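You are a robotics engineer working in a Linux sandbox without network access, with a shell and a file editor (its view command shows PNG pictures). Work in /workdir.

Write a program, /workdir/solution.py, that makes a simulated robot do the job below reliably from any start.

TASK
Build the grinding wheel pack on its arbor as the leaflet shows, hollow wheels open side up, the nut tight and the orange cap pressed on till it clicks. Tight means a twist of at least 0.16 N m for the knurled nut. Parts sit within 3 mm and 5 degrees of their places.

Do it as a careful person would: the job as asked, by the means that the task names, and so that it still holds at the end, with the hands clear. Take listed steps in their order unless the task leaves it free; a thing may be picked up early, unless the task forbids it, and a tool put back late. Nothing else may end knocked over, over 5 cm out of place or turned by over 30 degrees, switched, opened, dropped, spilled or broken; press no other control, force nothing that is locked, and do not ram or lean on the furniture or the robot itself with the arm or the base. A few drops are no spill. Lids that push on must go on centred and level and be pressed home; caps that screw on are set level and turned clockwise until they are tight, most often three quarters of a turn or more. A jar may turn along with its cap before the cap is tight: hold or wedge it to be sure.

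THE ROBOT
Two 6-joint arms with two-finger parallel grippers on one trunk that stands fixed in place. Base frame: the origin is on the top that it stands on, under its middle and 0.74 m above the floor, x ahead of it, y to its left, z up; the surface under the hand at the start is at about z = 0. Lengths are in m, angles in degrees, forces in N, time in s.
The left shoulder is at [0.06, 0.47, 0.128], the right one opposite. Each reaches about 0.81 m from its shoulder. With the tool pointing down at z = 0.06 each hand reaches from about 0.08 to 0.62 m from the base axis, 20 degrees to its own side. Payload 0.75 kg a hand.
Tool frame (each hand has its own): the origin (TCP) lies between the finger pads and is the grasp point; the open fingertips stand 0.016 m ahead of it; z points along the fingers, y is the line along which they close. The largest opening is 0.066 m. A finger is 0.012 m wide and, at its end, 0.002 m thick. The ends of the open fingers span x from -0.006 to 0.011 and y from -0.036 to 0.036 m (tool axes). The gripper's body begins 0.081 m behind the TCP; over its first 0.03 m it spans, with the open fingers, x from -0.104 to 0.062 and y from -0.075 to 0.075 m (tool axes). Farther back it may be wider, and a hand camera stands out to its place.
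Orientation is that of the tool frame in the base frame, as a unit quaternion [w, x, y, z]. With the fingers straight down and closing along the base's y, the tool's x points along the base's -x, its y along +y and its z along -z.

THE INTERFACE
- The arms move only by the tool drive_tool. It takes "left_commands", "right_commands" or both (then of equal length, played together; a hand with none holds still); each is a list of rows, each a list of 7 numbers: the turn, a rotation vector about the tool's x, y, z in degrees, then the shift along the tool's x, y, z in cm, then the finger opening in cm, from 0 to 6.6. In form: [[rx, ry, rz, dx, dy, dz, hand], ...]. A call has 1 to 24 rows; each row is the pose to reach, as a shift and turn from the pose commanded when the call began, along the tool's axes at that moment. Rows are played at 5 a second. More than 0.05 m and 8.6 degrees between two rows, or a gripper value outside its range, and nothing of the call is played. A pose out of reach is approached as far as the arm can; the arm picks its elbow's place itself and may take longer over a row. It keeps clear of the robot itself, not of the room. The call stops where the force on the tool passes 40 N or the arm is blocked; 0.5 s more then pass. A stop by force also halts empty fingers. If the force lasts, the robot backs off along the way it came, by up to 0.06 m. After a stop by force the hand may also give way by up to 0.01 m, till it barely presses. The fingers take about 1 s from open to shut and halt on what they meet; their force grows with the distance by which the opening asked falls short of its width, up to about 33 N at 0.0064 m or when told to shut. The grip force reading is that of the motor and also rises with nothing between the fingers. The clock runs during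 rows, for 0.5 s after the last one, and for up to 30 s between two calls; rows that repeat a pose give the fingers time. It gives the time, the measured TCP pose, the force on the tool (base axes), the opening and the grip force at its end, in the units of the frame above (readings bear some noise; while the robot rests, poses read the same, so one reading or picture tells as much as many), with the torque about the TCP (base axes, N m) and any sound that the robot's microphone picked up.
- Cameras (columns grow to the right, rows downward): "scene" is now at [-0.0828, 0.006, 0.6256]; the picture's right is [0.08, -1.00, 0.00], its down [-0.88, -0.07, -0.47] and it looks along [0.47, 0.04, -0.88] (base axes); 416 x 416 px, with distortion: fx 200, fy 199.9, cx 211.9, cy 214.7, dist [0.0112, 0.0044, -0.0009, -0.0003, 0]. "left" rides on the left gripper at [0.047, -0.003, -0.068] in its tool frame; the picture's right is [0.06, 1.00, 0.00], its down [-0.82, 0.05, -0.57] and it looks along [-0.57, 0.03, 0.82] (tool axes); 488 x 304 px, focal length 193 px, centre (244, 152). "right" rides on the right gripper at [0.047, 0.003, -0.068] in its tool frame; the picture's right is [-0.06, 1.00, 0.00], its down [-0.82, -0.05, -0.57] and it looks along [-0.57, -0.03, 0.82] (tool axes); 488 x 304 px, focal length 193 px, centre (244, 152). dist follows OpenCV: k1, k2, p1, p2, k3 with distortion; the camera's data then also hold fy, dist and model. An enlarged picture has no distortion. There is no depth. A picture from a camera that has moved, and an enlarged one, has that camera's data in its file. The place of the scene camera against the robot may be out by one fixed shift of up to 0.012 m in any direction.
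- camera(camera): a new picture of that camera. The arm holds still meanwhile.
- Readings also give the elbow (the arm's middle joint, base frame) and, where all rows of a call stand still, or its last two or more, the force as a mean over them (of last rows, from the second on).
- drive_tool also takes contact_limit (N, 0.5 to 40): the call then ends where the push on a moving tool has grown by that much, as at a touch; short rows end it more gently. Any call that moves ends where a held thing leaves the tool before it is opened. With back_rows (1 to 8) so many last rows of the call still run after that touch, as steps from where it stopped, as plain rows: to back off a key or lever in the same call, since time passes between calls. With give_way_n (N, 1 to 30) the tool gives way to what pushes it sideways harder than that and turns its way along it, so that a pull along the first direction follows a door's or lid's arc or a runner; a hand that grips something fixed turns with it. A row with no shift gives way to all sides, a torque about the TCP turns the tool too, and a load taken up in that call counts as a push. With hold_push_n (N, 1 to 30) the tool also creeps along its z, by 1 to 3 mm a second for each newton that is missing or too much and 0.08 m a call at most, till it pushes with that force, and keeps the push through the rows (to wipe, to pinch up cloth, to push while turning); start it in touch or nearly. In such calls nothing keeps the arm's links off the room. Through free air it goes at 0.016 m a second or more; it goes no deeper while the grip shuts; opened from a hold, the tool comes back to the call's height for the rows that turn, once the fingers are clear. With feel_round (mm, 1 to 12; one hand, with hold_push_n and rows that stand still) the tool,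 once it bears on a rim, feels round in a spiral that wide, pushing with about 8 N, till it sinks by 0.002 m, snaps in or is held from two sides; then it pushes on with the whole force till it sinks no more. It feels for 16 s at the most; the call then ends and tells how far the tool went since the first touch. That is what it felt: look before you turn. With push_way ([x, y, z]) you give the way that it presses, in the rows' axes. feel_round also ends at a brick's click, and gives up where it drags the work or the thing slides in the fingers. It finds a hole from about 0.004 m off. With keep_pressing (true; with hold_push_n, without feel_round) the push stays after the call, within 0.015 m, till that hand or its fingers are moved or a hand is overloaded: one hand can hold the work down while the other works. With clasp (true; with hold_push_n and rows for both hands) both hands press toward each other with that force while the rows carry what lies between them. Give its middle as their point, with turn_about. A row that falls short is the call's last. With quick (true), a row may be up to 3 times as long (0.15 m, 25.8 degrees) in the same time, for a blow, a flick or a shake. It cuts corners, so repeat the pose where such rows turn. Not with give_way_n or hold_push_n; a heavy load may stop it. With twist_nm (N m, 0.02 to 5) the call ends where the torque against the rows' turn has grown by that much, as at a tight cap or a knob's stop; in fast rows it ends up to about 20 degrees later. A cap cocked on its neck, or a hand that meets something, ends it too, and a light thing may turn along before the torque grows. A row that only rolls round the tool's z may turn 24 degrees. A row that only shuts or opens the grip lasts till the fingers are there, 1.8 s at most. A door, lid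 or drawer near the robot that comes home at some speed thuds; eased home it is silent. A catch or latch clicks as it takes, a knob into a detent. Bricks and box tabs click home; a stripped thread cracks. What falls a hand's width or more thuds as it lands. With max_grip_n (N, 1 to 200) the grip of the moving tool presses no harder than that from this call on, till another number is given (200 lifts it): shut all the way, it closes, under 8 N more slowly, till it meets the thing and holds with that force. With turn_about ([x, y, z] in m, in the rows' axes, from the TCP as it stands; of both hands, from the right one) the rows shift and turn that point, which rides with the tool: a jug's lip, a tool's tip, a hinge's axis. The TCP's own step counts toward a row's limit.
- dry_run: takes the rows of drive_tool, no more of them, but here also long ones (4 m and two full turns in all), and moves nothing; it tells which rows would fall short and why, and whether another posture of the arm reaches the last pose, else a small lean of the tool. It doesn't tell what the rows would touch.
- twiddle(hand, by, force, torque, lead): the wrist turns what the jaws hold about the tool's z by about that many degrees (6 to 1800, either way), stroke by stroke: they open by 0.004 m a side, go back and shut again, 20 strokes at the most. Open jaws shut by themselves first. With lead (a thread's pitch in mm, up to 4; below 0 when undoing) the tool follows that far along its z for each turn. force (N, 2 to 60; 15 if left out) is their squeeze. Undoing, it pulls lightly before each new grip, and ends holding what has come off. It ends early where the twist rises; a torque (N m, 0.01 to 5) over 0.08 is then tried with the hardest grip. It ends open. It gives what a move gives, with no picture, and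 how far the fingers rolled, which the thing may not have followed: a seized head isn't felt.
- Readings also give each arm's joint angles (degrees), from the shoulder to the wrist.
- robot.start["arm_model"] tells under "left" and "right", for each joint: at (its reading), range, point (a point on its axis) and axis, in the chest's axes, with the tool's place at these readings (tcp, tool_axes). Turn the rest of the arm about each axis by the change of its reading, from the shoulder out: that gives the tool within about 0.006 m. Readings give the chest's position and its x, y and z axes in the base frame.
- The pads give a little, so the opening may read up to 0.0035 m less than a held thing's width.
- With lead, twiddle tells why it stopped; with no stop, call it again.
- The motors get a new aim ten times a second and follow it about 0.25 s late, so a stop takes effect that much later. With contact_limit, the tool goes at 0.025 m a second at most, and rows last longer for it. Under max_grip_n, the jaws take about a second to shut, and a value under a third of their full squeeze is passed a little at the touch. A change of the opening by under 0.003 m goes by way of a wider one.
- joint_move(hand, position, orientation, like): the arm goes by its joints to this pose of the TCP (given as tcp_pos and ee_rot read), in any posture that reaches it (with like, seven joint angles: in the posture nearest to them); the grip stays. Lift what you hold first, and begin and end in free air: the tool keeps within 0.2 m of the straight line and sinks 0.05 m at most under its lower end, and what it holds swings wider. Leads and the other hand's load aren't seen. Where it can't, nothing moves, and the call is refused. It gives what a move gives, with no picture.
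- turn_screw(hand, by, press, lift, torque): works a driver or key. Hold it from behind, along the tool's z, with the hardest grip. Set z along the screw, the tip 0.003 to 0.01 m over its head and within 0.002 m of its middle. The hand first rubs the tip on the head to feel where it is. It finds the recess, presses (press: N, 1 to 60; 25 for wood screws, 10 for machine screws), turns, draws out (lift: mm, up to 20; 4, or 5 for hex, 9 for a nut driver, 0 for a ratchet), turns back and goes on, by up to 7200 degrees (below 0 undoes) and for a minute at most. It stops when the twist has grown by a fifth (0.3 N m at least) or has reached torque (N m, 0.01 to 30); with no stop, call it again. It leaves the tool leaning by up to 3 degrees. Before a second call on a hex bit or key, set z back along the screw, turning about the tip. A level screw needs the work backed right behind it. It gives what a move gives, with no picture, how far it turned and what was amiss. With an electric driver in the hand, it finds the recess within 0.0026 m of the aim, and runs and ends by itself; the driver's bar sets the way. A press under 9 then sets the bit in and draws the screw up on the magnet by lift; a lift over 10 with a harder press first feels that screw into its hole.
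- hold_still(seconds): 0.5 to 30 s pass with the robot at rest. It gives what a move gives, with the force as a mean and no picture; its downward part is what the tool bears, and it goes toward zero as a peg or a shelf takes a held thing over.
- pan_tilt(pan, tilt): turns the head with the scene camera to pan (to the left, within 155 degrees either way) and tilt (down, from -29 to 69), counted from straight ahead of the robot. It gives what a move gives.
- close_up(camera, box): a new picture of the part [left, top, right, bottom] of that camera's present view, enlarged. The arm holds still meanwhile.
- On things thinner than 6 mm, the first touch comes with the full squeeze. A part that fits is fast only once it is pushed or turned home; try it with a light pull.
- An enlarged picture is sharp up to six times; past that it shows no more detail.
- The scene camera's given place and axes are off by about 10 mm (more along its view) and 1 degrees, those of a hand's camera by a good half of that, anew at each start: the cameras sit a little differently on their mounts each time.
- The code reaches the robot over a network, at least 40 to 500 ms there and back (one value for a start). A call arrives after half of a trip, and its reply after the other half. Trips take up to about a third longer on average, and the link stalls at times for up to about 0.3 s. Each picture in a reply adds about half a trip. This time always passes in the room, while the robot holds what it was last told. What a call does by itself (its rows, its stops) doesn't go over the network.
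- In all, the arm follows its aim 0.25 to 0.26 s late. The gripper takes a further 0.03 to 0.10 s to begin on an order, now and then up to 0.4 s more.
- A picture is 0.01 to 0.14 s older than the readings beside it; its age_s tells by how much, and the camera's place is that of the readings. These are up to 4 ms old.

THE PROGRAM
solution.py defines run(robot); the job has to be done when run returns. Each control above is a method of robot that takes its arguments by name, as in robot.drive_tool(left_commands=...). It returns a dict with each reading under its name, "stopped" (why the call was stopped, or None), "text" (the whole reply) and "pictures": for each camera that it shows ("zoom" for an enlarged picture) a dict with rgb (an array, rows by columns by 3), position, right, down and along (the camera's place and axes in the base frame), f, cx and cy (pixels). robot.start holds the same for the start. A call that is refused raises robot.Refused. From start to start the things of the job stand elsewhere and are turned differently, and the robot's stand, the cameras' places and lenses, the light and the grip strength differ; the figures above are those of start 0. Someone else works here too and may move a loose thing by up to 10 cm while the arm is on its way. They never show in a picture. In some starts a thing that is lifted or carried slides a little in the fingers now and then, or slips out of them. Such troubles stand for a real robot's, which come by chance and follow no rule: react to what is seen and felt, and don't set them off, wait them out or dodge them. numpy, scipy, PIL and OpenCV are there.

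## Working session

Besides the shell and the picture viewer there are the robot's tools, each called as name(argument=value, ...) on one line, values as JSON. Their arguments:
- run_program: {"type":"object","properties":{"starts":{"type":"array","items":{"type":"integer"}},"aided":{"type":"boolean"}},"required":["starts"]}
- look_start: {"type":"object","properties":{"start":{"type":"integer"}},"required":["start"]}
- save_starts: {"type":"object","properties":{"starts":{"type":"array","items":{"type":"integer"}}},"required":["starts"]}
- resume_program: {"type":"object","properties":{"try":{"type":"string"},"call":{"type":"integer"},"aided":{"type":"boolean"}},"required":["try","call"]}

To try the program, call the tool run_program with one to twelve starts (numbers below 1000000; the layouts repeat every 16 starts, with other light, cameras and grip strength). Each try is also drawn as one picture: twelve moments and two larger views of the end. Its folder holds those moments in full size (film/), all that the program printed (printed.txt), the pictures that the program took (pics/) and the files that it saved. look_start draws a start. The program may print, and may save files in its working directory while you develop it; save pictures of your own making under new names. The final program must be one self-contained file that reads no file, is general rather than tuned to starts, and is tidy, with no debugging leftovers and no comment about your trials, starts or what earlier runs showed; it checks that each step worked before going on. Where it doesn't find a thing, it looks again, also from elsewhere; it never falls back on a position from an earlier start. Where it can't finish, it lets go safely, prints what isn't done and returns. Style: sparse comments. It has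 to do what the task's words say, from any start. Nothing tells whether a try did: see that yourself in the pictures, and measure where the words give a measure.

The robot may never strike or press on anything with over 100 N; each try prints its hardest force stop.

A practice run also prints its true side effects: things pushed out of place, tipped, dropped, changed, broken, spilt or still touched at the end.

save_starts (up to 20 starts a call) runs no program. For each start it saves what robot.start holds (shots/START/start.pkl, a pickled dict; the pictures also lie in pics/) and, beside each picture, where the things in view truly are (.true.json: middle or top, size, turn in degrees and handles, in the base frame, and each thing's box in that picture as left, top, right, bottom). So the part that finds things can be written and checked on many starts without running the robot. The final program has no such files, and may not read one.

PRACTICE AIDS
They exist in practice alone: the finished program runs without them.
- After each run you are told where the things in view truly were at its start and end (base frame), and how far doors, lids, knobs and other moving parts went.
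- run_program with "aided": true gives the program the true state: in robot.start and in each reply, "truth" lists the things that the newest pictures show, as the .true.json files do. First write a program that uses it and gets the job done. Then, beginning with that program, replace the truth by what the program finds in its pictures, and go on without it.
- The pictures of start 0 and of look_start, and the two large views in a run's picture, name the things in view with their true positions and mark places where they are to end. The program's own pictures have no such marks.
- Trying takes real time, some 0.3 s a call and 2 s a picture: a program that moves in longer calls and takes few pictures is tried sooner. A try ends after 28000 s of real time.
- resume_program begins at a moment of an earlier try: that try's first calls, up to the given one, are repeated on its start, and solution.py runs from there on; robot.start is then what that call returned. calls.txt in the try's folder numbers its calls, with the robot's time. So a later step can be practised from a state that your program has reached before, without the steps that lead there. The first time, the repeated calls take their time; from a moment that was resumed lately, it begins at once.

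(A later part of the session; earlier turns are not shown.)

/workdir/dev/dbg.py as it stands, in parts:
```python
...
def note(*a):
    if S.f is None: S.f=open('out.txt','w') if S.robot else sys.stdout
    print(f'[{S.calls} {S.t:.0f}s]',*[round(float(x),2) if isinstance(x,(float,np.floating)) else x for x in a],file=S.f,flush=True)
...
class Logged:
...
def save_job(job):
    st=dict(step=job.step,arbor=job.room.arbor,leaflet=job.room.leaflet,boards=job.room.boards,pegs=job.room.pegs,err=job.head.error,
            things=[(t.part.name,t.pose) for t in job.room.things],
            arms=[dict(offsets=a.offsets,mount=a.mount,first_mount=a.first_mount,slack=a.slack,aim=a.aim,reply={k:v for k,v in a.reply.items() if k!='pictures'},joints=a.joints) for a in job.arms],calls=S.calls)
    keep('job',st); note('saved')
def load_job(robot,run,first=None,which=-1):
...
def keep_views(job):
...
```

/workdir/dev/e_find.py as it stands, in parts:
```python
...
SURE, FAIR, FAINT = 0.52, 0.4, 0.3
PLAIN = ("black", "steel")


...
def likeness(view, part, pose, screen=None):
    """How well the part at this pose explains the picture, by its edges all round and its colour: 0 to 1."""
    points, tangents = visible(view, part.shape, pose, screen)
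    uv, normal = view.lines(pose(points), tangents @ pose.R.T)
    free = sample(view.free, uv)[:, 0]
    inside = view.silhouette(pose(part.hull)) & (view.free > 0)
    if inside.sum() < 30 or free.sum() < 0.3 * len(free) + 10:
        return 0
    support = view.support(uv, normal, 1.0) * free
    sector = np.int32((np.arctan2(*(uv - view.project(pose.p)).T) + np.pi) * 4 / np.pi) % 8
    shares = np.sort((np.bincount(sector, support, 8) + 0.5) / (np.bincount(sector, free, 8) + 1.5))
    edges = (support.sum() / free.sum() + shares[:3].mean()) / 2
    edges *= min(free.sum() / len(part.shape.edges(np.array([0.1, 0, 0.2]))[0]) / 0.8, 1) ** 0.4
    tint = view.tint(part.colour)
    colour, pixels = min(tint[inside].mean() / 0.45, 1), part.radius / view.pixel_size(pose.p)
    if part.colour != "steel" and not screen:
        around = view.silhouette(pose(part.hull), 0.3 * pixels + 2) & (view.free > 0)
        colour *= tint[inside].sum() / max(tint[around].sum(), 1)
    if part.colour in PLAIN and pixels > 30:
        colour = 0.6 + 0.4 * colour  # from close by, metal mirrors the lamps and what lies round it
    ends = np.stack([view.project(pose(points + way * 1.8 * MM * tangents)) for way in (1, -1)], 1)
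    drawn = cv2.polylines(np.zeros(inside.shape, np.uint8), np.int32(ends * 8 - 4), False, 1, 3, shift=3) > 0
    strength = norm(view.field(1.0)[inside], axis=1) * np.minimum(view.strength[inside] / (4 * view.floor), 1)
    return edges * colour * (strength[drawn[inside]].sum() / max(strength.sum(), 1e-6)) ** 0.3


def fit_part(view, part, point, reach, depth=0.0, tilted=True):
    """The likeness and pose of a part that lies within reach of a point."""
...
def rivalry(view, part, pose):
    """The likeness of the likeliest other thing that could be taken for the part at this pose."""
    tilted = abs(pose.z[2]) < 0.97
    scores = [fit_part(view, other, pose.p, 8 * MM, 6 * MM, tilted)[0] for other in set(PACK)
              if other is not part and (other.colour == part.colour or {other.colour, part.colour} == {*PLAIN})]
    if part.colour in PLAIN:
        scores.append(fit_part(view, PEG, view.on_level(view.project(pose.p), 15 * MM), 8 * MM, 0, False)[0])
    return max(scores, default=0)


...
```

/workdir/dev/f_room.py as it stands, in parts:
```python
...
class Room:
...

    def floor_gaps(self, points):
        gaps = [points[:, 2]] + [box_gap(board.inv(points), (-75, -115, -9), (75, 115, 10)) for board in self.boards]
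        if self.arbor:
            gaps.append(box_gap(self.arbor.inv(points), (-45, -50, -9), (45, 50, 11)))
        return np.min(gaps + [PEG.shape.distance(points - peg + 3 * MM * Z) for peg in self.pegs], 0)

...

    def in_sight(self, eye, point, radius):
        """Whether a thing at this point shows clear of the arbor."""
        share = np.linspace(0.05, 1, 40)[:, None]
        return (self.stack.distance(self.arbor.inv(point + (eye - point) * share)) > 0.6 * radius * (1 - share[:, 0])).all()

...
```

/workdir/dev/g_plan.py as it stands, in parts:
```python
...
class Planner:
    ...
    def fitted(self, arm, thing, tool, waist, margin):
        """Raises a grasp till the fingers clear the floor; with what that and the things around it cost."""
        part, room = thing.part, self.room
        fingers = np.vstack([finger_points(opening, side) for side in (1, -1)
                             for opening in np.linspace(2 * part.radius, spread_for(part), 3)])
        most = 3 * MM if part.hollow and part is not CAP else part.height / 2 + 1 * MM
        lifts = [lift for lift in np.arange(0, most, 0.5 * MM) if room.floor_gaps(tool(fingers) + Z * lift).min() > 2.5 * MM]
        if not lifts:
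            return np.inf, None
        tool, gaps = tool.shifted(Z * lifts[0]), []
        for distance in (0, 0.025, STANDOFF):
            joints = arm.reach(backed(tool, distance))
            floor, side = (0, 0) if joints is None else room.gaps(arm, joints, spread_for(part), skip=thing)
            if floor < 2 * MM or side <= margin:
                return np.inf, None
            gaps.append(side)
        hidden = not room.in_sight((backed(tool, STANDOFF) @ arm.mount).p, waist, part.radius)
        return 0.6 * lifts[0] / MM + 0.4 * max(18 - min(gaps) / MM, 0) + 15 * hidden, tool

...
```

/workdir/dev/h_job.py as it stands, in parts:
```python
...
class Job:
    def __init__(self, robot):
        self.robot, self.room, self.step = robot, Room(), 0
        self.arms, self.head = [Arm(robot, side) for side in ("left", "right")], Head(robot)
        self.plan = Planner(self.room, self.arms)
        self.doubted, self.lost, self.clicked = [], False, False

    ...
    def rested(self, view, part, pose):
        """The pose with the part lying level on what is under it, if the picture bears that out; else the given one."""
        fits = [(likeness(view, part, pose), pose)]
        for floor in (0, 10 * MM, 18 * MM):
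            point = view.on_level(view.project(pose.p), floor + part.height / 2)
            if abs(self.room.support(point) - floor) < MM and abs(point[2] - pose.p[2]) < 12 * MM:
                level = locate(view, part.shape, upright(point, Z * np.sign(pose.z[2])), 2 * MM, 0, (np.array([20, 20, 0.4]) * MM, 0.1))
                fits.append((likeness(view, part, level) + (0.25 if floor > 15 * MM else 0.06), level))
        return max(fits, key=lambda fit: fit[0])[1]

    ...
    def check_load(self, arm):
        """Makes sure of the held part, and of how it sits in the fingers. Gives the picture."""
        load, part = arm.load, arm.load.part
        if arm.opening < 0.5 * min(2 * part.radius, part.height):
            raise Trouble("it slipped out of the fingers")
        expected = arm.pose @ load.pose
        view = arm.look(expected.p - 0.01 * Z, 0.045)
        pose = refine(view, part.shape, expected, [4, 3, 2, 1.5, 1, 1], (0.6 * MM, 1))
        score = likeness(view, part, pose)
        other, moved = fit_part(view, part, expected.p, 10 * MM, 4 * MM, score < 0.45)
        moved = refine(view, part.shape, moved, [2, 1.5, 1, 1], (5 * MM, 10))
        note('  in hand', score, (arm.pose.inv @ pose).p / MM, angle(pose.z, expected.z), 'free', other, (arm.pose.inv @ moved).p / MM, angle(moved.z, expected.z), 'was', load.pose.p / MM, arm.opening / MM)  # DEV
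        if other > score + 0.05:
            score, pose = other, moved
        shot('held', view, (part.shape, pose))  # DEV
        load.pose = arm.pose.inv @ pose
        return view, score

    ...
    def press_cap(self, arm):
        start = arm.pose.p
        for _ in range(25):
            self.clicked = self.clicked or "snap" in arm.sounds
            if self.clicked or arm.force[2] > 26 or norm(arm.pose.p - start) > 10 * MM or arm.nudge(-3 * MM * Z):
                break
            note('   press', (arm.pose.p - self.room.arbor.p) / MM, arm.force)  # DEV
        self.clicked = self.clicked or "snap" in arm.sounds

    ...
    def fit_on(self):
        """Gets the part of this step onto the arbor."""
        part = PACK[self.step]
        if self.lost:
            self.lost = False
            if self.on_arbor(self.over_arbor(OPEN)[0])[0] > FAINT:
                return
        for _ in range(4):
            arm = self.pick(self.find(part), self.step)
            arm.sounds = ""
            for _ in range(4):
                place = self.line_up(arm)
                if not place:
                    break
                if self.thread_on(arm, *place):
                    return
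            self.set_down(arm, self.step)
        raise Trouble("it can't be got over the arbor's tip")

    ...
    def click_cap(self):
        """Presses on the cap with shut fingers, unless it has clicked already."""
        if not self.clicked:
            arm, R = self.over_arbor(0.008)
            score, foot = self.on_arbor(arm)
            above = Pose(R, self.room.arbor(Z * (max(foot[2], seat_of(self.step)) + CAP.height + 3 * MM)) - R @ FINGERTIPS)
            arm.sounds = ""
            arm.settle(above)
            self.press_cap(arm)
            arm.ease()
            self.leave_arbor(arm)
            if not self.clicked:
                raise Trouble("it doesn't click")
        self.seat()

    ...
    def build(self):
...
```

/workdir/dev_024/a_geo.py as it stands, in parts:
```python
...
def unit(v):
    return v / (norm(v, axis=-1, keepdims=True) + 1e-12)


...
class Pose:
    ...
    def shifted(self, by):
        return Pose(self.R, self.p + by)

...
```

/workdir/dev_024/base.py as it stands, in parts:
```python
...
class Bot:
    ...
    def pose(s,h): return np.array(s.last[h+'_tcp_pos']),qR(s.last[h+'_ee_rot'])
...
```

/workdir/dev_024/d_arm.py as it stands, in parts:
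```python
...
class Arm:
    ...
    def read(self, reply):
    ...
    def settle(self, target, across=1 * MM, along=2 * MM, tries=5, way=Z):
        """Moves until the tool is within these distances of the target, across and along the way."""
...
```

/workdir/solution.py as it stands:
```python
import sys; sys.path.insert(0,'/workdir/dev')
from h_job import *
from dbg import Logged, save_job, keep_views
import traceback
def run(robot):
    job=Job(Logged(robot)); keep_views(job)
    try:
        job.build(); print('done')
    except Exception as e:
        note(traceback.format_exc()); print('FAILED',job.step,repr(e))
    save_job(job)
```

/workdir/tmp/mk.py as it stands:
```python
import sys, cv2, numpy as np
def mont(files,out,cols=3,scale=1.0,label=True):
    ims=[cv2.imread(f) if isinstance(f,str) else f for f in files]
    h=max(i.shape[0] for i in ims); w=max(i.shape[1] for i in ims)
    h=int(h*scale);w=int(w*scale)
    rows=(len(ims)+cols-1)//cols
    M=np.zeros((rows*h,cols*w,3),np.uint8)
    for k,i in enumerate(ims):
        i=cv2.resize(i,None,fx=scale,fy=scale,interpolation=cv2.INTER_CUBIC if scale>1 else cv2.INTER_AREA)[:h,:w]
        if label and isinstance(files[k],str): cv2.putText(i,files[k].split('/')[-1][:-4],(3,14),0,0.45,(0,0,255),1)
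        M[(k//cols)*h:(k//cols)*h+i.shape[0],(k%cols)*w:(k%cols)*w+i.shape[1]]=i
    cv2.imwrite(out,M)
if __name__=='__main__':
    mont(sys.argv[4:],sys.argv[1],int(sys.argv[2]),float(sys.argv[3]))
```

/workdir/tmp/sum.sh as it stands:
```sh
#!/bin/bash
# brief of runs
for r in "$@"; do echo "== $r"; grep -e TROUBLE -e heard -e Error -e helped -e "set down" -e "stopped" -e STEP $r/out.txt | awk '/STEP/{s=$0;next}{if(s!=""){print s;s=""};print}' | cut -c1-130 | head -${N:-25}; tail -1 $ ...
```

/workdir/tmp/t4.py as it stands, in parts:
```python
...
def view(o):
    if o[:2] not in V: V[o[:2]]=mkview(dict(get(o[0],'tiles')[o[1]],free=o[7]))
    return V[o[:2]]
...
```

run_program(starts=[5,7,10,11,12,15])

```text
start 5: the program ran to its end; ended at 826 s after 518 calls; force stops 0; side effects: none; picture: runs/025_start5/film.png
truly, at the start (base frame, m): back flange middle [0.286, -0.139, 0.023], turned -91.0 degrees; flat grinding wheel middle [0.233, 0.091, 0.023], turned -87.0 degrees; short spacer middle [0.305, 0.255, 0.023], turned -87.0 degrees; pointed grinding wheel middle [0.309, 0.175, 0.023], turned -87.0 degrees; long spacer middle [0.388, 0.273, 0.01], turned -12.0 degrees; dish grinding wheel middle [0.143, 0.279, 0.007], turned 86.0 degrees; short spacer middle [0.364, -0.221, 0.023], turned -91.0 degrees; cup grinding wheel middle [0.188, -0.359, 0.01], turned -168.0 degrees; clamp collar middle [0.229, 0.171, 0.023], turned -87.0 degrees; knurled nut middle [0.289, -0.052, 0.02], turned -39.0 degrees; thread cap middle [0.396, -0.039, 0.008], turned 177.0 degrees; peg board middle [0.269, 0.173, 0.012], turned -87.0 degrees; peg board middle [0.324, -0.22, 0.012], turned -91.0 degrees; work shorts middle [0.139, -0.752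, 0.032], its own corners (two of the hem, then the upper outer ends) [[0.095, -0.744, 0.001], [0.105, -0.857, 0.001], [0.214, -0.866, 0.006], [0.235, -0.745, 0.002]], the middle of its top edge [0.172, -0.827, 0.001], 19% lying open
truly, at the end (base frame, m): back flange middle [0.267, -0.01, 0.049], turned -47.0 degrees; flat grinding wheel middle [0.267, -0.01, 0.058], turned -121.0 degrees; short spacer middle [0.267, -0.01, 0.068], turned -179.0 degrees; pointed grinding wheel middle [0.267, -0.01, 0.078], turned -100.0 degrees; long spacer middle [0.267, -0.01, 0.093], turned -44.0 degrees; dish grinding wheel middle [0.267, -0.01, 0.109], turned -55.0 degrees; short spacer middle [0.267, -0.01, 0.115], turned -12.0 degrees; cup grinding wheel middle [0.267, -0.01, 0.13], turned 91.0 degrees; clamp collar middle [0.267, -0.01, 0.133], turned 172.0 degrees; knurled nut middle [0.267, -0.01, 0.148], turned -82.0 degrees; thread cap middle [0.267, -0.01, 0.169], turned 171.0 degrees; peg board middle [0.324, -0.22, 0.012], turned -91.0 degrees; peg board middle [0.268, 0.173, 0.012], turned -87.0 degrees; shipping label middle [0.425, 0.755, 0.075], turned -90.0 degrees; work shorts middle [0.139, -0.752, 0.032], its own corners (two of the hem, then the upper outer ends) [[0.095, -0.744, 0.001], [0.105, -0.857, 0.001], [0.214, -0.866, 0.006], [0.235, -0.745, 0.002]], the middle of its top edge [0.172, -0.827, 0.001], 19% lying open; label feeder middle [0.451, 0.755, 0.038], turned -90.0 degrees
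done

start 7: the program ran to its end; ended at 665 s after 461 calls; force stops 0; side effects: none; picture: runs/025_start7/film.png
truly, at the start (base frame, m): back flange middle [0.185, -0.136, 0.023], turned -97.0 degrees; flat grinding wheel middle [0.137, 0.105, 0.023], turned -90.0 degrees; short spacer middle [0.217, 0.265, 0.023], turned -90.0 degrees; pointed grinding wheel middle [0.217, 0.185, 0.023], turned -90.0 degrees; long spacer middle [0.07, 0.333, 0.01], turned 46.0 degrees; dish grinding wheel middle [0.291, 0.139, 0.007], turned 10.0 degrees; short spacer middle [0.255, -0.225, 0.023], turned -97.0 degrees; cup grinding wheel middle [0.282, 0.005, 0.01], turned 23.0 degrees; clamp collar middle [0.137, 0.185, 0.023], turned -90.0 degrees; knurled nut middle [0.07, -0.2, 0.01], turned 12.0 degrees; thread cap middle [0.04, -0.303, 0.008], turned 136.0 degrees; wheel pack leaflet middle [0.452, -0.019, 0.133], turned -93.0 degrees; peg board middle [0.177, 0.185, 0.012], turned -90.0 degrees; peg board middle [0.215, -0.22, 0.012], turned -97.0 degrees
truly, at the end (base frame, m): flat grinding wheel middle [0.167, -0.01, 0.058], turned 3.0 degrees; short spacer middle [0.167, -0.01, 0.115], turned -121.0 degrees; pointed grinding wheel middle [0.167, -0.01, 0.078], turned -109.0 degrees; dish grinding wheel middle [0.167, -0.01, 0.109], turned -18.0 degrees; short spacer middle [0.167, -0.01, 0.068], turned -85.0 degrees; cup grinding wheel middle [0.167, -0.01, 0.13], turned 55.0 degrees; clamp collar middle [0.129, 0.187, 0.022], turned -93.0 degrees; knurled nut middle [0.07, -0.2, 0.01], turned 12.0 degrees; thread cap middle [0.04, -0.303, 0.008], turned 136.0 degrees; peg board middle [0.177, 0.185, 0.012], turned -90.0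 degrees; peg board middle [0.215, -0.22, 0.012], turned -97.0 degrees; wheel pack leaflet middle [0.452, -0.019, 0.133], turned -93.0 degrees; work shorts middle [0.04, -0.752, 0.032], its own corners (two of the hem, then the upper outer ends) [[-0.005, -0.744, 0.001], [0.006, -0.857, 0.001], [0.115, -0.866, 0.006], [0.135, -0.745, 0.002]], the middle of its top edge [0.072, -0.827, 0.001], 19% lying open
FAILED 8 Trouble("the fingers can't get at it")

start 10: the program ran to its end; ended at 590 s after 412 calls; force stops 0; side effects: none; picture: runs/025_start10/film.png
truly, at the start (base frame, m): back flange middle [0.135, -0.144, 0.023], turned -77.0 degrees; flat grinding wheel middle [0.23, 0.104, 0.023], turned -93.0 degrees; short spacer middle [0.318, 0.26, 0.023], turned -93.0 degrees; pointed grinding wheel middle [0.314, 0.18, 0.023], turned -93.0 degrees; long spacer middle [0.393, -0.033, 0.01], turned 91.0 degrees; dish grinding wheel middle [0.284, 0.345, 0.007], turned -88.0 degrees; short spacer middle [0.231, -0.204, 0.023], turned -77.0 degrees; cup grinding wheel middle [0.139, -0.316, 0.021], turned -85.0 degrees; clamp collar middle [0.234, 0.184, 0.023], turned -93.0 degrees; knurled nut middle [0.234, -0.339, 0.01], turned 144.0 degrees; thread cap middle [0.372, -0.194, 0.008], turned -179.0 degrees; peg board middle [0.274, 0.182, 0.012], turned -93.0 degrees; peg board middle [0.192, -0.213, 0.012], turned -77.0 degrees; wheel pack leaflet middle [0.572, -0.076, 0.133], turned -100.0 degrees
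truly, at the end (base frame, m): flat grinding wheel middle [0.267, -0.01, 0.058], turned -100.0 degrees; short spacer middle [0.267, -0.01, 0.115], turned 168.0 degrees; pointed grinding wheel middle [0.267, -0.01, 0.078], turned -102.0 degrees; long spacer middle [0.267, -0.01, 0.093], turned 85.0 degrees; dish grinding wheel middle [0.267, -0.01, 0.109], turned 163.0 degrees; short spacer middle [0.267, -0.01, 0.068], turned -70.0 degrees; cup grinding wheel middle [0.267, -0.01, 0.13], turned 150.0 degrees; clamp collar middle [0.267, -0.01, 0.133], turned 172.0 degrees; knurled nut middle [0.267, -0.01, 0.148], turned -63.0 degrees; thread cap middle [0.267, -0.01, 0.169], turned 105.0 degrees; peg board middle [0.192, -0.213, 0.012], turned -77.0 degrees; peg board middle [0.274, 0.182, 0.012], turned -93.0 degrees; work shorts middle [0.139, -0.752, 0.032], its own corners (two of the hem, then the upper outer ends) [[0.095, -0.744, 0.001], [0.105, -0.857, 0.001], [0.214, -0.866, 0.006], [0.235, -0.745, 0.002]], the middle of its top edge [0.172, -0.827, 0.001], 19% lying open
done

start 11: the program ran to its end; ended at 648 s after 430 calls; force stops 0; side effects: none; picture: runs/025_start11/film.png
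truly, at the start (base frame, m): back flange middle [0.171, -0.151, 0.023], turned -97.0 degrees; flat grinding wheel middle [0.207, 0.103, 0.023], turned -95.0 degrees; short spacer middle [0.3, 0.255, 0.023], turned -95.0 degrees; pointed grinding wheel middle [0.293, 0.176, 0.023], turned -95.0 degrees; long spacer middle [0.104, 0.185, 0.01], turned -106.0 degrees; dish grinding wheel middle [0.211, 0.349, 0.007], turned 131.0 degrees; short spacer middle [0.24, -0.241, 0.023], turned -97.0 degrees; cup grinding wheel middle [0.318, -0.164, 0.01], turned 141.0 degrees; clamp collar middle [0.214, 0.182, 0.023], turned -95.0 degrees; knurled nut middle [0.143, -0.008, 0.01], turned -176.0 degrees; thread cap middle [0.327, 0.003, 0.008], turned 122.0 degrees; peg board middle [0.254, 0.179, 0.012], turned -95.0 degrees; wheel pack leaflet middle [0.522, -0.066, 0.133], turned -97.0 degrees; peg board middle [0.2, -0.236, 0.012], turned -97.0 degrees
truly, at the end (base frame, m): flat grinding wheel middle [0.217, -0.01, 0.058], turned -128.0 degrees; short spacer middle [0.217, -0.01, 0.115], turned -118.0 degrees; pointed grinding wheel middle [0.217, -0.01, 0.078], turned 0.0 degrees; dish grinding wheel middle [0.217, -0.01, 0.109], turned -58.0 degrees; cup grinding wheel middle [0.217, -0.01, 0.13], turned 110.0 degrees; clamp collar middle [0.217, -0.01, 0.133], turned 127.0 degrees; knurled nut middle [0.217, -0.01, 0.148], turned -151.0 degrees; thread cap middle [0.217, -0.01, 0.169], turned 153.0 degrees; peg board middle [0.2, -0.236, 0.012], turned -97.0 degrees; shipping label middle [0.375, 0.755, 0.075], turned -90.0 degrees; peg board middle [0.253, 0.179, 0.012], turned -95.0 degrees; label feeder middle [0.401, 0.755, 0.038], turned -90.0 degrees
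done

start 12: the program ran to its end; ended at 762 s after 420 calls; force stops 0; side effects: none; picture: runs/025_start12/film.png
truly, at the start (base frame, m): back flange middle [0.161, -0.179, 0.023], turned -76.0 degrees; flat grinding wheel middle [0.273, 0.1, 0.023], turned -100.0 degrees; short spacer middle [0.38, 0.244, 0.023], turned -100.0 degrees; pointed grinding wheel middle [0.366, 0.165, 0.023], turned -100.0 degrees; long spacer middle [0.196, -0.034, 0.01], turned -126.0 degrees; dish grinding wheel middle [0.28, 0.333, 0.007], turned -20.0 degrees; short spacer middle [0.257, -0.237, 0.023], turned -76.0 degrees; cup grinding wheel middle [0.295, -0.335, 0.02], turned -12.0 degrees; clamp collar middle [0.287, 0.179, 0.023], turned -100.0 degrees; knurled nut middle [0.375, -0.089, 0.01], turned 76.0 degrees; thread cap middle [0.37, -0.148, 0.008], turned -10.0 degrees; peg board middle [0.327, 0.172, 0.012], turned -100.0 degrees; peg board middle [0.219, -0.247, 0.012], turned -76.0 degrees; wheel pack leaflet middle [0.577, -0.05, 0.133], turned -101.0 degrees
truly, at the end (base frame, m): flat grinding wheel middle [0.267, -0.01, 0.058], turned -121.0 degrees; short spacer middle [0.267, -0.01, 0.068], turned -133.0 degrees; pointed grinding wheel middle [0.267, -0.01, 0.078], turned -124.0 degrees; dish grinding wheel middle [0.267, -0.01, 0.109], turned -47.0 degrees; short spacer middle [0.267, -0.01, 0.115], turned -57.0 degrees; cup grinding wheel middle [0.267, -0.01, 0.13], turned 29.0 degrees; clamp collar middle [0.267, -0.01, 0.133], turned 143.0 degrees; knurled nut middle [0.267, -0.01, 0.148], turned 86.0 degrees; thread cap middle [0.267, -0.01, 0.169], turned -113.0 degrees; peg board middle [0.219, -0.247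, 0.012], turned -76.0 degrees; shipping label middle [0.425, 0.755, 0.075], turned -90.0 degrees; peg board middle [0.326, 0.173, 0.012], turned -100.0 degrees; work shorts middle [0.14, -0.752, 0.032], its own corners (two of the hem, then the upper outer ends) [[0.095, -0.744, 0.001], [0.106, -0.857, 0.001], [0.215, -0.866, 0.006], [0.235, -0.745, 0.002]], the middle of its top edge [0.172, -0.827, 0.001], 19% lying open; label feeder middle [0.451, 0.755, 0.038], turned -90.0 degrees
done

start 15: the program ran to its end; ended at 859 s after 516 calls; force stops 0; side effects: none; picture: runs/025_start15/film.png
truly, at the start (base frame, m): back flange middle [0.171, -0.114, 0.023], turned -104.0 degrees; flat grinding wheel middle [0.175, 0.126, 0.023], turned -76.0 degrees; short spacer middle [0.213, 0.301, 0.023], turned -76.0 degrees; pointed grinding wheel middle [0.233, 0.223, 0.023], turned -76.0 degrees; long spacer middle [0.375, -0.098, 0.01], turned 90.0 degrees; dish grinding wheel middle [0.086, 0.25, 0.012], turned 105.0 degrees; short spacer middle [0.229, -0.212, 0.023], turned -104.0 degrees; cup grinding wheel middle [0.052, -0.315, 0.01], turned -101.0 degrees; clamp collar middle [0.155, 0.204, 0.023], turned -76.0 degrees; knurled nut middle [0.258, -0.269, 0.017], turned 68.0 degrees; thread cap middle [0.349, -0.037, 0.008], turned 121.0 degrees; peg board middle [0.194, 0.214, 0.012], turned -76.0 degrees; wheel pack leaflet middle [0.515, 0.111, 0.133], turned -89.0 degrees; peg board middle [0.19, -0.202, 0.012], turned -104.0 degrees
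truly, at the end (base frame, m): flat grinding wheel middle [0.267, -0.01, 0.058], turned -56.0 degrees; short spacer middle [0.267, -0.01, 0.115], turned -84.0 degrees; pointed grinding wheel middle [0.267, -0.01, 0.078], turned -105.0 degrees; long spacer middle [0.267, -0.01, 0.093], turned 95.0 degrees; dish grinding wheel middle [0.267, -0.01, 0.109], turned -155.0 degrees; short spacer middle [0.267, -0.01, 0.068], turned -90.0 degrees; cup grinding wheel middle [0.267, -0.01, 0.13], turned 103.0 degrees; clamp collar middle [0.267, -0.01, 0.133], turned 154.0 degrees; knurled nut middle [0.267, -0.01, 0.148], turned 141.0 degrees; thread cap middle [0.267, -0.01, 0.169], turned 93.0 degrees; wheel pack leaflet middle [0.515, 0.111, 0.133], turned -89.0 degrees; peg board middle [0.189, -0.202, 0.012], turned -104.0 degrees; peg board middle [0.194, 0.214, 0.012], turned -76.0 degrees; shipping label middle [0.425, 0.755, 0.075], turned -90.0 degrees; label feeder middle [0.451, 0.755, 0.038], turned -90.0 degrees
FAILED 10 Trouble("it doesn't click")
```

```bash
cd /workdir; N=14 tmp/sum.sh runs/025_*
```

```text
== runs/025_start10
[157 241s] STEP 5 dish wheel
[162 250s] TROUBLE it has gone from its place
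[385 552s] STEP 10 orange cap
[407 583s]    heard snap
[412 590s] saved
== runs/025_start11
[215 347s] STEP 7 cup wheel
[222 360s] TROUBLE it has gone from its place
[401 611s] STEP 10 orange cap
[425 640s]    heard snap
[430 648s] saved
== runs/025_start12
[138 262s] STEP 4 long spacer
[142 273s] TROUBLE it has gone from its place
[386 703s] STEP 10 orange cap
[414 752s]    heard snap
[420 762s] saved
== runs/025_start15
[384 683s] STEP 10 orange cap
[404 723s]   set down [ 365.2 -271.    12.9] 97.54 [ 1.8 -0.1  2.6]
[446 779s]    heard snap
[474 813s] TROUBLE it doesn't click
[494 835s] TROUBLE it doesn't click
[516 859s] TROUBLE it doesn't click
[516 859s] saved
== runs/025_start5
[239 362s] STEP 8 clamp collar
[243 376s] TROUBLE it isn't where it was seen
[262 398s] TROUBLE it isn't where it was seen
[486 786s] STEP 10 orange cap
[512 818s]    heard snap
[518 826s] saved
== runs/025_start7
[242 374s] STEP 8 clamp collar
[257 399s]    stopped stopped in row 2 (left hand): the held thing left the tool; the commanded pose is now the 
[257 399s] TROUBLE it slipped out of the fingers
[281 432s] TROUBLE the fingers can't get at it
[299 455s] TROUBLE the fingers can't get at it
[317 477s] TROUBLE the fingers can't get at it
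[335 500s] TROUBLE the fingers can't get at it
[353 523s] TROUBLE the fingers can't get at it
[371 546s] TROUBLE the fingers can't get at it
[389 569s] TROUBLE the fingers can't get at it
[407 592s] TROUBLE the fingers can't get at it
[425 616s] TROUBLE the fingers can't get at it
[443 639s] TROUBLE the fingers can't get at it
[461 664s] TROUBLE the fingers can't get at it
[461 664s] saved
```

```bash
cd /workdir && awk '/STEP 8/{f=1} f' runs/025_start7/out.txt | grep -v found | head -40 | cut -c1-170; echo; awk '/STEP 10/{f=1} f' runs/025_start15/out.txt | grep -v -e settle | head -120 | cut -c1-170
```

```text
[242 374s] STEP 8 clamp collar
[242 374s]   grasp 5.76 left lean 0.98 0.0 [ 74.2   0.9 130.5   0.5  47.8 -70.3]
[246 387s]   inspect clamp collar 0.54 2.7 alike 0.54 2.49
[246 387s]     rival 0.44 [-3.6  1.3  4.5]
[246 387s]     rested [137.9 191.8  22.3] 0.0 0.37
[246 387s]   grasp 3.56 left lean 0.0 0.0 [ 74.7   0.9 129.9  -0.   49.2 -38.3]
[248 390s]   inspect clamp collar 0.63 4.23 alike 0.63 2.86
[248 390s]     rival 0.39 [-0.8 -0.8 -2.8]
[248 390s]     rested [137.6 192.   22.3] 0.0 0.44
[248 390s]   grasp 2.51 left lean 0.0 0.0 [ 74.7   0.9 129.9  -0.   49.2 -32.1]
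[250 392s]   track 0.58 0.72 [-0.1 -0.5 -2.8] 0.22
[251 393s]    settle [ 0.7 -0.8 -1.2] [-0.  -0.1  0.3] [-0.1 -0.2  2. ]
[253 394s]   track 0.52 0.64 [0.  0.7 1.2] 0.09
[254 396s]    settle [ 0.7  0.4 -0.2] [0.2 0.3 0.1] [-0.1 -0.5  1.9]
[254 396s]   at grip [ 0.7  0.4 -0.2] [-0.1 -0.5  1.9]
[255 397s]   shut 31.2 [1.7 0.4 7.7]
[257 399s]    stopped stopped in row 2 (left hand): the held thing left the tool; the commanded pose is now the 
[257 399s] TROUBLE it slipped out of the fingers
[263 408s] leaflet [357.9 -12.3  -0.4] 0.86 boards [array([ 212.7, -215.3,    0. ]), array([175.2, 186.5,   0. ])] 11
[278 420s]   on arbor 0.19 [-1.  -2.9  0.3] 3.39 at seat 0.11
[281 432s]   inspect clamp collar 0.64 31.36 alike 0.64 32.42
[281 432s]     rival 0.41 [-3.5  0.5  3.6]
[281 432s]     rested [129.9 192.9  17.9] 32.42 0.64
[281 432s] TROUBLE the fingers can't get at it
[285 442s] leaflet [357.9 -12.3  -0.4] 0.86 boards [array([ 212.7, -215.3,    0. ]), array([175.2, 186.5,   0. ])] 11
[299 455s]   inspect clamp collar 0.62 32.06 alike 0.63 32.27
[299 455s]     rival 0.4 [-3.2  0.5  3. ]
[299 455s]     rested [129.9 192.7  17.8] 32.27 0.63
[299 455s] TROUBLE the fingers can't get at it
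[303 465s] leaflet [357.9 -12.3  -0.4] 0.86 boards [array([ 212.7, -215.4,    0. ]), array([175.2, 186.5,   0. ])] 11
[317 477s]   inspect clamp collar 0.65 31.92 alike 0.66 32.57
[317 477s]     rival 0.44 [-3.1  0.6  2.9]
[317 477s]     rested [129.8 192.7  18.2] 32.57 0.66
[317 477s] TROUBLE the fingers can't get at it
[321 488s] leaflet [357.9 -12.3  -0.4] 0.86 boards [array([ 212.7, -215.4,    0. ]), array([175.2, 186.5,   0. ])] 11
[335 500s]   inspect clamp collar 0.64 31.24 alike 0.64 32.43
[335 500s]     rival 0.43 [-3.1  0.9  3. ]
[335 500s]     rested [129.9 193.   18. ] 32.43 0.64
[335 500s] TROUBLE the fingers can't get at it
[339 509s] leaflet [357.9 -12.3  -0.4] 0.86 boards [array([ 212.7, -215.4,    0. ]), array([175.2, 186.5,   0. ])] 11

[384 683s] STEP 10 orange cap
[384 683s]   grasp 41.4 right lean 39.22 142.5 [ 47.4  26.  105.1  57.1  29.2  92.5]
[388 697s]   inspect orange cap 0.59 179.37 alike 0.6 179.29
[388 697s]     rival 0 [ 6.9 -1.6 -7.2]
[388 697s]     rested [350.4 -35.2   7.9] 180.0 0.59
[388 697s]   grasp 43.24 right lean 37.5 142.5 [ 46.2  27.7 101.9  52.   33.1  94.5]
[390 699s]   track 0.56 0.73 [-0.2  0.1  0.1] 0.14
[393 703s]   track 0.54 0.72 [ 0.3 -0.2  0.2] 0.04
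[396 707s]   at grip [ 1.  -0.4  0.1] [-2.7 -2.3  2.7]
[397 708s]   shut 21.0 [ 1.2 -2.5 11.7]
[400 710s]   in hand 0.51 [ 2.1 -0.3 12.3] 0.22 free 0.35 [ 2.5 -0.2 12.3] 178.12 was [ 1.2 -0.  11.7] 21.0
[404 723s]   set down [ 365.2 -271.    12.9] 97.54 [ 1.8 -0.1  2.6]
[407 726s]   inspect orange cap 0.35 89.29 alike 0.32 94.54
[407 726s]     rival 0 [-4.5 -2.8 -2.4]
[407 726s]     rested [ 360.7 -273.8   10.5] 94.54 0.32
[407 726s]   grasp 7.35 right lean 34.54 60.0 [ 43.9  31.4  93.5 -18.4  85.2 -27.2]
[409 731s]   inspect orange cap 0.6 89.74 alike 0.59 90.03
[409 731s]     rival 0 [-0.1  0.9 -0.4]
[409 731s]     rested [ 360.6 -272.9   10.1] 90.03 0.59
[409 731s]   grasp 5.85 right lean 30.03 60.0 [ 43.2  28.6  96.5 -17.   80.6 -28.7]
[411 733s]   track 0.54 0.72 [-0.2 -0.3  0.4] 0.49
[413 736s]   track 0.48 0.7 [0.1 0.1 0.4] 0.19
[415 739s]   at grip [ 0.5 -0.7  0.3] [ 4.4  4.8 -1.7]
[416 740s]   shut 20.7 [ 1.5  0.6 10.1]
[419 742s]   in hand 0.3 [ 0.6 -0.3  9.9] 0.13 free 0.3 [ 0.5 -0.3 10.2] 1.08 was [ 1.5  0.  10.1] 20.7
[422 750s]   in hand 0.17 [-0.2 -2.2 11. ] 0.28 free 0.2 [ 1.   0.3 11.5] 174.38 was [ 0.6 -0.3  9.9] 20.7
[422 750s]   arbor offset [-0.  -0.7 -0.4] 0.18
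[426 755s]   over tip [ 1.1 -0.4  7.5] [4.9 5.6 0.2]
[427 760s]   lowered True 160.13 162.15 [-0.3  2.4] [ 7.3 10.9  0.3] 20.7
[428 760s]    press [  6.6  -5.4 175. ] [6.5 8.7 3.1]
[429 762s]    press [  6.6  -5.4 174.9] [6.7 7.  4.7]
[430 762s]    press [  6.6  -5.4 174.9] [5.6 7.8 5.6]
[431 764s]    press [  6.6  -5.5 174.8] [5.7 6.1 7.5]
[432 765s]    press [  6.5  -5.4 173.8] [4.1 5.9 7.4]
[433 766s]    press [  6.5  -5.5 173.7] [2.9 3.3 9.6]
[434 767s]    press [  6.5  -5.6 173.5] [ 4.9  3.6 13.8]
[435 768s]    press [  6.5  -5.6 173.5] [ 4.1  2.6 14.6]
[436 769s]    press [  6.5  -5.7 173.5] [ 3.   0.6 15.7]
[437 770s]    press [  6.6  -5.8 173.5] [ 3.8  1.8 17.5]
[438 771s]    press [  6.6  -5.8 173.5] [-0.8 -2.6 18.6]
[439 772s]    press [  6.6  -5.8 173.6] [ 0.6 -2.9 20.9]
[440 773s]    press [  6.6  -5.9 173.6] [ 0.7 -3.3 22.2]
[441 774s]    press [  6.8  -6.  173.5] [ 0.9 -4.2 23.4]
[442 775s]    press [  6.8  -6.1 173.5] [-1.6 -7.1 26.1]
[446 779s]    heard snap
[452 790s]   on arbor 0.4 [-0.4 -0.6 -0.9] 0.31 at seat 0.39
[456 795s]    press [  1.7   4.3 193.2] [ 5.8 12.2  4.5]
[457 796s]    press [  1.6   4.3 192.2] [ 4.4 12.5  4. ]
[458 797s]    press [  1.5   4.  192.2] [ 4.2 11.7  6.6]
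[459 798s]    press [  1.5   3.9 192.2] [ 4.7 10.7  7.4]
[460 799s]    press [  1.5   3.9 192.2] [4.5 8.2 9.8]
[461 800s]    press [  1.5   3.8 192.3] [ 3.   7.6 10. ]
[462 801s]    press [  1.4   3.7 192.3] [ 3.3  7.  12.5]
[463 802s]    press [  1.3   3.3 192.5] [ 3.6  6.2 13. ]
[464 803s]    press [  1.3   3.2 192.5] [ 2.   5.6 15.8]
[465 804s]    press [  1.1   3.1 192.6] [ 2.2  5.5 17.7]
[466 805s]    press [  1.1   3.  192.6] [ 2.3  5.1 18.1]
[467 806s]    press [  1.1   3.  192.6] [ 1.7  3.6 18.9]
[468 807s]    press [  1.1   2.9 192.7] [ 2.2  3.7 22.8]
[469 808s]    press [  1.1   2.8 192.7] [ 0.9  3.  26. ]
[470 809s]    press [  1.    2.8 192.7] [ 2.2  3.7 27.7]
[474 813s] TROUBLE it doesn't click
[479 819s]   on arbor 0.39 [-0.5 -0.6 -1.4] 0.04 at seat 0.38
[481 822s]    press [  3.1   5.1 194.8] [-1.6 -3.7 -0.2]
[482 823s]    press [  3.8   7.  194.7] [1.  1.9 2. ]
[483 824s]    press [  3.9   7.1 192.2] [1.3 4.9 9.5]
[484 825s]    press [  3.9   7.  192.2] [ 1.7  4.4 13. ]
[485 826s]    press [  3.9   6.9 192.2] [ 0.5  3.8 14.9]
[486 827s]    press [  3.9   6.9 192.3] [ 0.7  3.1 16. ]
[487 828s]    press [  3.9   6.8 192.3] [ 0.5  2.9 18.1]
[488 829s]    press [  3.9   6.8 192.3] [ 0.3  1.6 18.9]
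[489 830s]    press [  3.9   6.7 192.3] [ 0.1  0.9 20.7]
[490 831s]    press [  3.9   6.5 192.5] [ 1.   1.7 24. ]
[491 832s]    press [  3.9   6.5 192.5] [ 0.2  0.1 26.8]
[494 835s] TROUBLE it doesn't click
[499 841s]   on arbor 0.39 [-0.5 -0.9 -1.2] 0.34 at seat 0.38
[501 844s]    press [  2.3   3.8 193.7] [-2.7 -5.9 -0.8]
[502 844s]    press [  3.    5.1 192.2] [0.7 2.9 3.1]
[503 846s]    press [  3.1   5.1 192. ] [ 2.   6.5 11.2]
[504 847s]    press [  3.1   5.  192.1] [ 1.9  4.5 13.6]
[505 848s]    press [  3.1   5.  192.1] [ 0.3  2.3 13.6]
[506 849s]    press [  3.1   5.  192.1] [ 0.3  2.1 16.1]
[507 850s]    press [  3.1   4.9 192.2] [-0.7  1.8 17.4]
[508 851s]    press [  3.1   4.8 192.2] [ 0.4  1.8 19. ]
[509 852s]    press [  3.1   4.6 192.2] [ 1.1  0.1 20.6]
[510 853s]    press [  3.1   4.6 192.3] [-0.4  0.5 23. ]
[511 854s]    press [  3.1   4.5 192.3] [ 0.6  1.3 25.9]
[512 855s]    press [  3.1   4.5 192.4] [ 0.   0.5 28.4]
[516 859s] TROUBLE it doesn't click
[516 859s] Traceback (most recent call last):
  File "solution.py", line 8, in run
    job.build(); print('done')
    ~~~~~~~~~^^
  File "/workdir/dev/h_job.py", line 513, in build
    self.persist(self.click_cap if part is CAP else self.seat, 3, [self.make_safe])
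    ~~~~~~~~~~~~^^^^^^^^^^^^^^^^^^^^^^^^^^^^^^^^^^^^^^^^^^^^^^^^^^^^^^^^^^^^^^^^^^^
  File "/workdir/dev/h_job.py", line 496, in persist
    return action()
  File "/workdir/dev/h_job.py", line 471, in click_cap
    raise Trouble("it doesn't click")
d_arm.Trouble: it doesn't click

[516 859s] saved
```

```bash
cd /workdir && ls runs/025_start7/dbg | tail -16 | tr '\n' ' '; python3 tmp/mk.py tmp/m.png 3 0.5 runs/025_start7/dbg/0253_near.jpg runs/025_start7/dbg/0278_seated.jpg runs/025_start7/dbg/0281_far.jpg runs/025_start5/dbg/0243_far.jpg runs/025_start5/dbg/0262_far.jpg runs/025_start10/dbg/0162_near.jpg runs/025_start11/dbg/0222_near.jpg runs/025_start12/dbg/0142_near.jpg runs/025_start15/dbg/0422_over.jpg; awk '/STEP 8/{f=1} f' runs/025_start5/out.txt | head -24 | cut -c1-150
```

```text
0246_far.jpg 0248_far.jpg 0250_near.jpg 0253_near.jpg 0278_seated.jpg 0281_far.jpg 0299_far.jpg 0317_far.jpg 0335_far.jpg 0353_far.jpg 0371_far.jpg 0389_far.jpg 0407_far.jpg 0425_far.jpg 0443_far.jpg 0461_far.jpg [239 362s] STEP 8 clamp collar
[239 362s]   grasp 8.61 left lean 6.65 7.5 [ 64.    9.9 118.6  -8.5  51.7 -86. ]
[243 376s]   inspect clamp collar 0.52 1.03 alike 0.51 1.1
[243 376s]     rival 0.56 [-4.2  0.1  3.9]
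[243 376s] TROUBLE it isn't where it was seen
[248 387s] leaflet [486.  -95.4   0.3] 0.85 boards [array([ 323.1, -220.1,    0. ]), array([268.8, 170.1,   0. ])] 11
[260 387s]   found orange cap 0.55 [395.3 -40.3  14. ] 2.36
[260 387s]   found knurled nut 0.5 [295.6 -53.7  13.4] 1.29
[260 387s]   found clamp collar 0.5 [235.7 171.8  15. ] 0.84
[260 387s]   grasp 9.2 left lean 0.84 0.0 [ 58.5   9.6 118.6   1.   51.4  90.3]
[262 398s]   inspect clamp collar 0.57 2.58 alike 0.56 1.82
[262 398s]     rival 0.61 [-4.6 -0.4  3.9]
[262 398s] TROUBLE it isn't where it was seen
[266 404s] leaflet [486.  -95.4   0.3] 0.85 boards [array([ 323.1, -220.1,    0. ]), array([268.8, 170.1,   0. ])] 11
[278 404s]   found orange cap 0.54 [395.3 -40.2  14. ] 2.53
[278 404s]   found knurled nut 0.51 [295.9 -53.8  13. ] 1.41
[278 404s]   found clamp collar 0.4 [235.6 171.7  15.2] 0.74
[285 426s]   found orange cap 0.62 [399.4 -43.2   9.3] 1.33
[291 445s]   found knurled nut 0.61 [292.2 -53.1  17.5] 1.19
[352 579s]   grasp 12.3 left lean 6.78 7.5 [ 63.1  10.2 117.9  -8.4  53.  103.4]
[355 588s]   inspect clamp collar 0.43 2.54 alike 0.47 0.55
[355 588s]     rival 0.38 [-3.7 -0.2  3.4]
[355 588s]     rested [231.2 170.7  22.3] 0.0 0.29
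[355 588s]   grasp 7.78 left lean 37.5 37.5 [ 76.1  24.4 104.1 -27.9  79.4 142.9]
```

View /workdir/tmp/m.png

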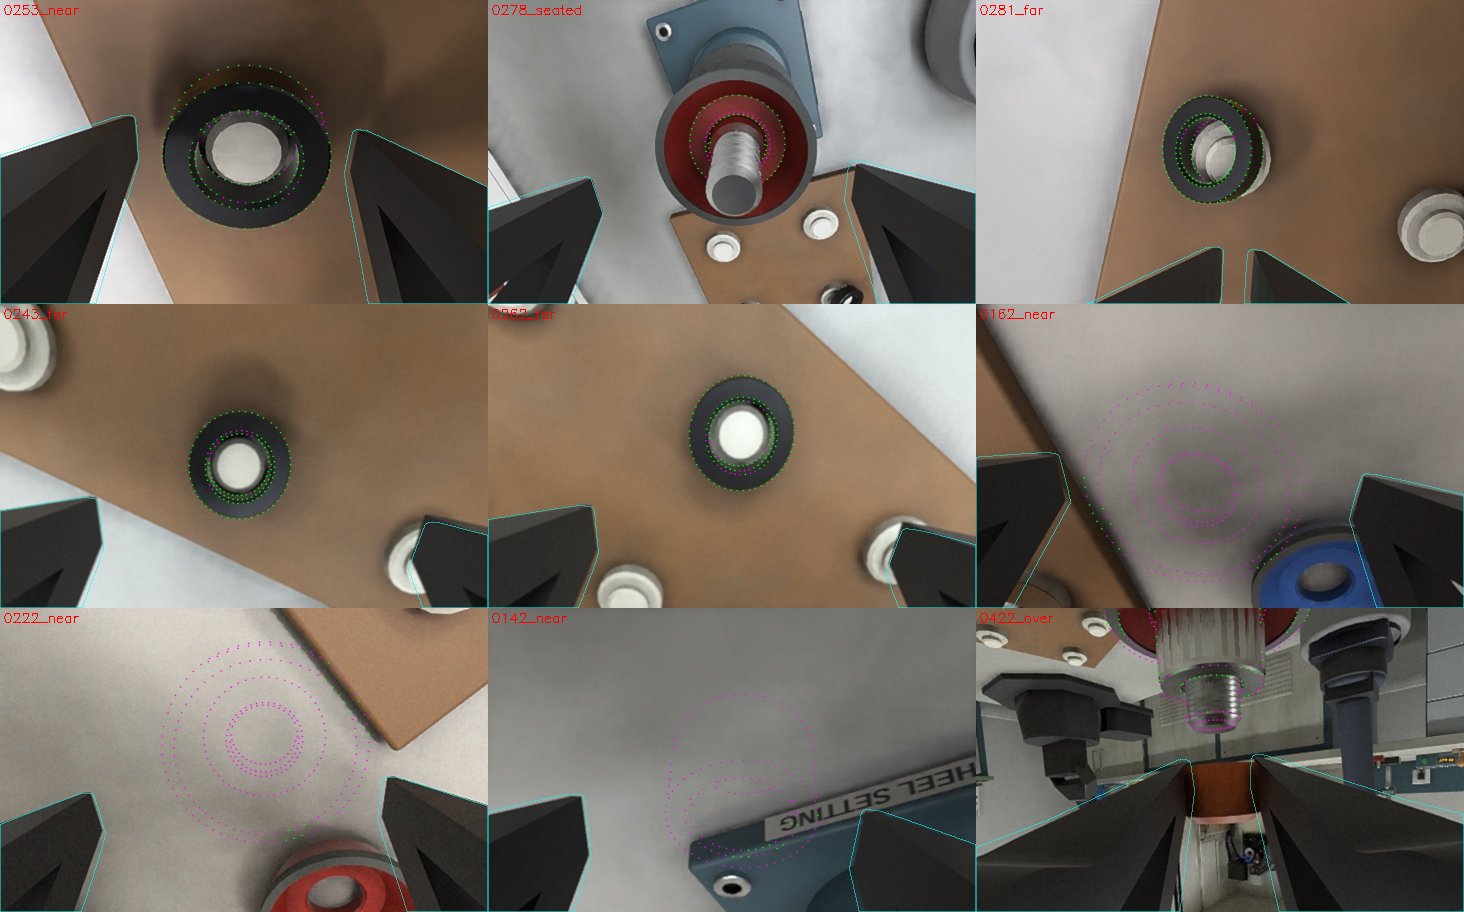

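```bash
cd /workdir && python3 - <<'E'
p='/workdir/dev/e_find.py'; s=open(p).read()
s=s.replace('''    scores = [fit_part(view, other, pose.p, 8 * MM, 6 * MM, tilted)[0] for other in set(PACK)
              if other is not part and (other.colour == part.colour or {other.colour, part.colour} == {*PLAIN})]
    if part.colour in PLAIN:
''','''    scores = [fit_part(view, other, pose.p, 8 * MM, 6 * MM, tilted)[0] for other in set(PACK)
              if other is not part and other.colour == part.colour]
    if part.colour == PEG.colour:
''')
s=s.replace('PLAIN = ("black", "steel")\n','').replace("part.colour in PLAIN and",'part.colour in ("black", "steel") and')
open(p,'w').write(s)

p='/workdir/dev/f_room.py'; s=open(p).read()
s=s.replace('''    def floor_gaps(self, points):''','''    def floor_gaps(self, points, pegs=True):''')
s=s.replace("for peg in self.pegs], 0)","for peg in self.pegs if pegs], 0)")
s=s.replace('''    def in_sight(self''','''    def grounded(self, part, pose, eye):
        """The pose moved along the line of sight till the part touches the floor, if that is near."""
        poses = [pose.shifted(unit(eye - pose.p) * by) for by in np.arange(-5, 12, 0.5) * MM]
        clear = [self.floor_gaps(option(part.hull), False).min() > 0 for option in poses]
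        return pose if clear[0] or not any(clear) else poses[clear.index(True)]

    def in_sight(self''')
open(p,'w').write(s)

p='/workdir/dev/g_plan.py'; s=open(p).read()
s=s.replace('''        most = 3 * MM if part.hollow and part is not CAP else part.height / 2 + 1 * MM
        lifts = [lift for lift in np.arange(0, most, 0.5 * MM) if room.floor_gaps(tool(fingers) + Z * lift).min() > 2.5 * MM]
''','''        most = (3 * MM if part.hollow and part is not CAP else part.height / 2 + 1 * MM) + 5 * MM * (not margin)
        lifts = [lift for lift in np.arange(0, most, 0.5 * MM) if room.floor_gaps(tool(fingers) + Z * lift).min() > margin]
''')
s=s.replace("if floor < 2 * MM or side <= margin:","if floor <= 0.8 * margin or side <= margin:")
open(p,'w').write(s)

p='/workdir/dev/h_job.py'; s=open(p).read()
s=s.replace("self.doubted, self.lost, self.clicked = [], False, False","self.doubted, self.lost = [], False")
s=s.replace('''        fits = [(likeness(view, part, pose), pose)]
''','''        fits = [(likeness(view, part, pose), self.room.grounded(part, pose, view.pose.p))]
''')
s=s.replace('''"""The pose with the part lying level on what is under it, if the picture bears that out; else the given one."""''','''"""The pose with the part resting on what is under it: level, if the picture bears that out."""''')
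s=s.replace('''        if other > score + 0.05:''','''        if other > score + 0.05 and (moved.z @ expected.z > 0 or not part.hollow):''')
s=s.replace('''            self.clicked = self.clicked or "snap" in arm.sounds
            if self.clicked or''','''            if self.clicked() or''')
s=s.replace('''        self.clicked = self.clicked or "snap" in arm.sounds

''','''
    def clicked(self):
        return any("snap" in arm.sounds for arm in self.arms)

''')
s=s.replace("if not self.clicked:","if not self.clicked():").replace('''            arm.sounds = ""
            arm.settle(above)''','''            arm.settle(above)''')
s=s.replace('''            arm.sounds = ""
            for _ in range(4):
                place''','''            self.arms[0].sounds = self.arms[1].sounds = ""
            for _ in range(4):
                place''')
open(p,'w').write(s)
E
grep -n "clicked" dev/h_job.py; grep -h heard runs/0*/out.txt | cut -d' ' -f3- | sort | uniq -c
```

```text
343:            if self.clicked() or arm.force[2] > 26 or norm(arm.pose.p - start) > 10 * MM or arm.nudge(-3 * MM * Z):
347:    def clicked(self):
461:        """Presses on the cap with shut fingers, unless it has clicked already."""
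462:        if not self.clicked():
470:            if not self.clicked():
      1 
     14    heard snap
```

```bash
cd /workdir && cat > tmp/resume.py <<'E'
import sys; sys.path.insert(0,'/workdir/dev')
from h_job import *
from dbg import Logged, save_job, keep_views, load_job
import traceback
RUN='/workdir/runs/025_start7'
def run(robot):
    job=load_job(Logged(robot),RUN); keep_views(job)
    job.set_up=job.make_safe
    try:
        job.build(); print('done')
    except Exception as e:
        note(traceback.format_exc()); print('FAILED',job.step,repr(e))
    save_job(job)
E
cp tmp/resume.py solution.py; tail -2 runs/025_start7/calls.txt
```

```text
460 664.4 s drive_tool
461 664.6 s close_up
```

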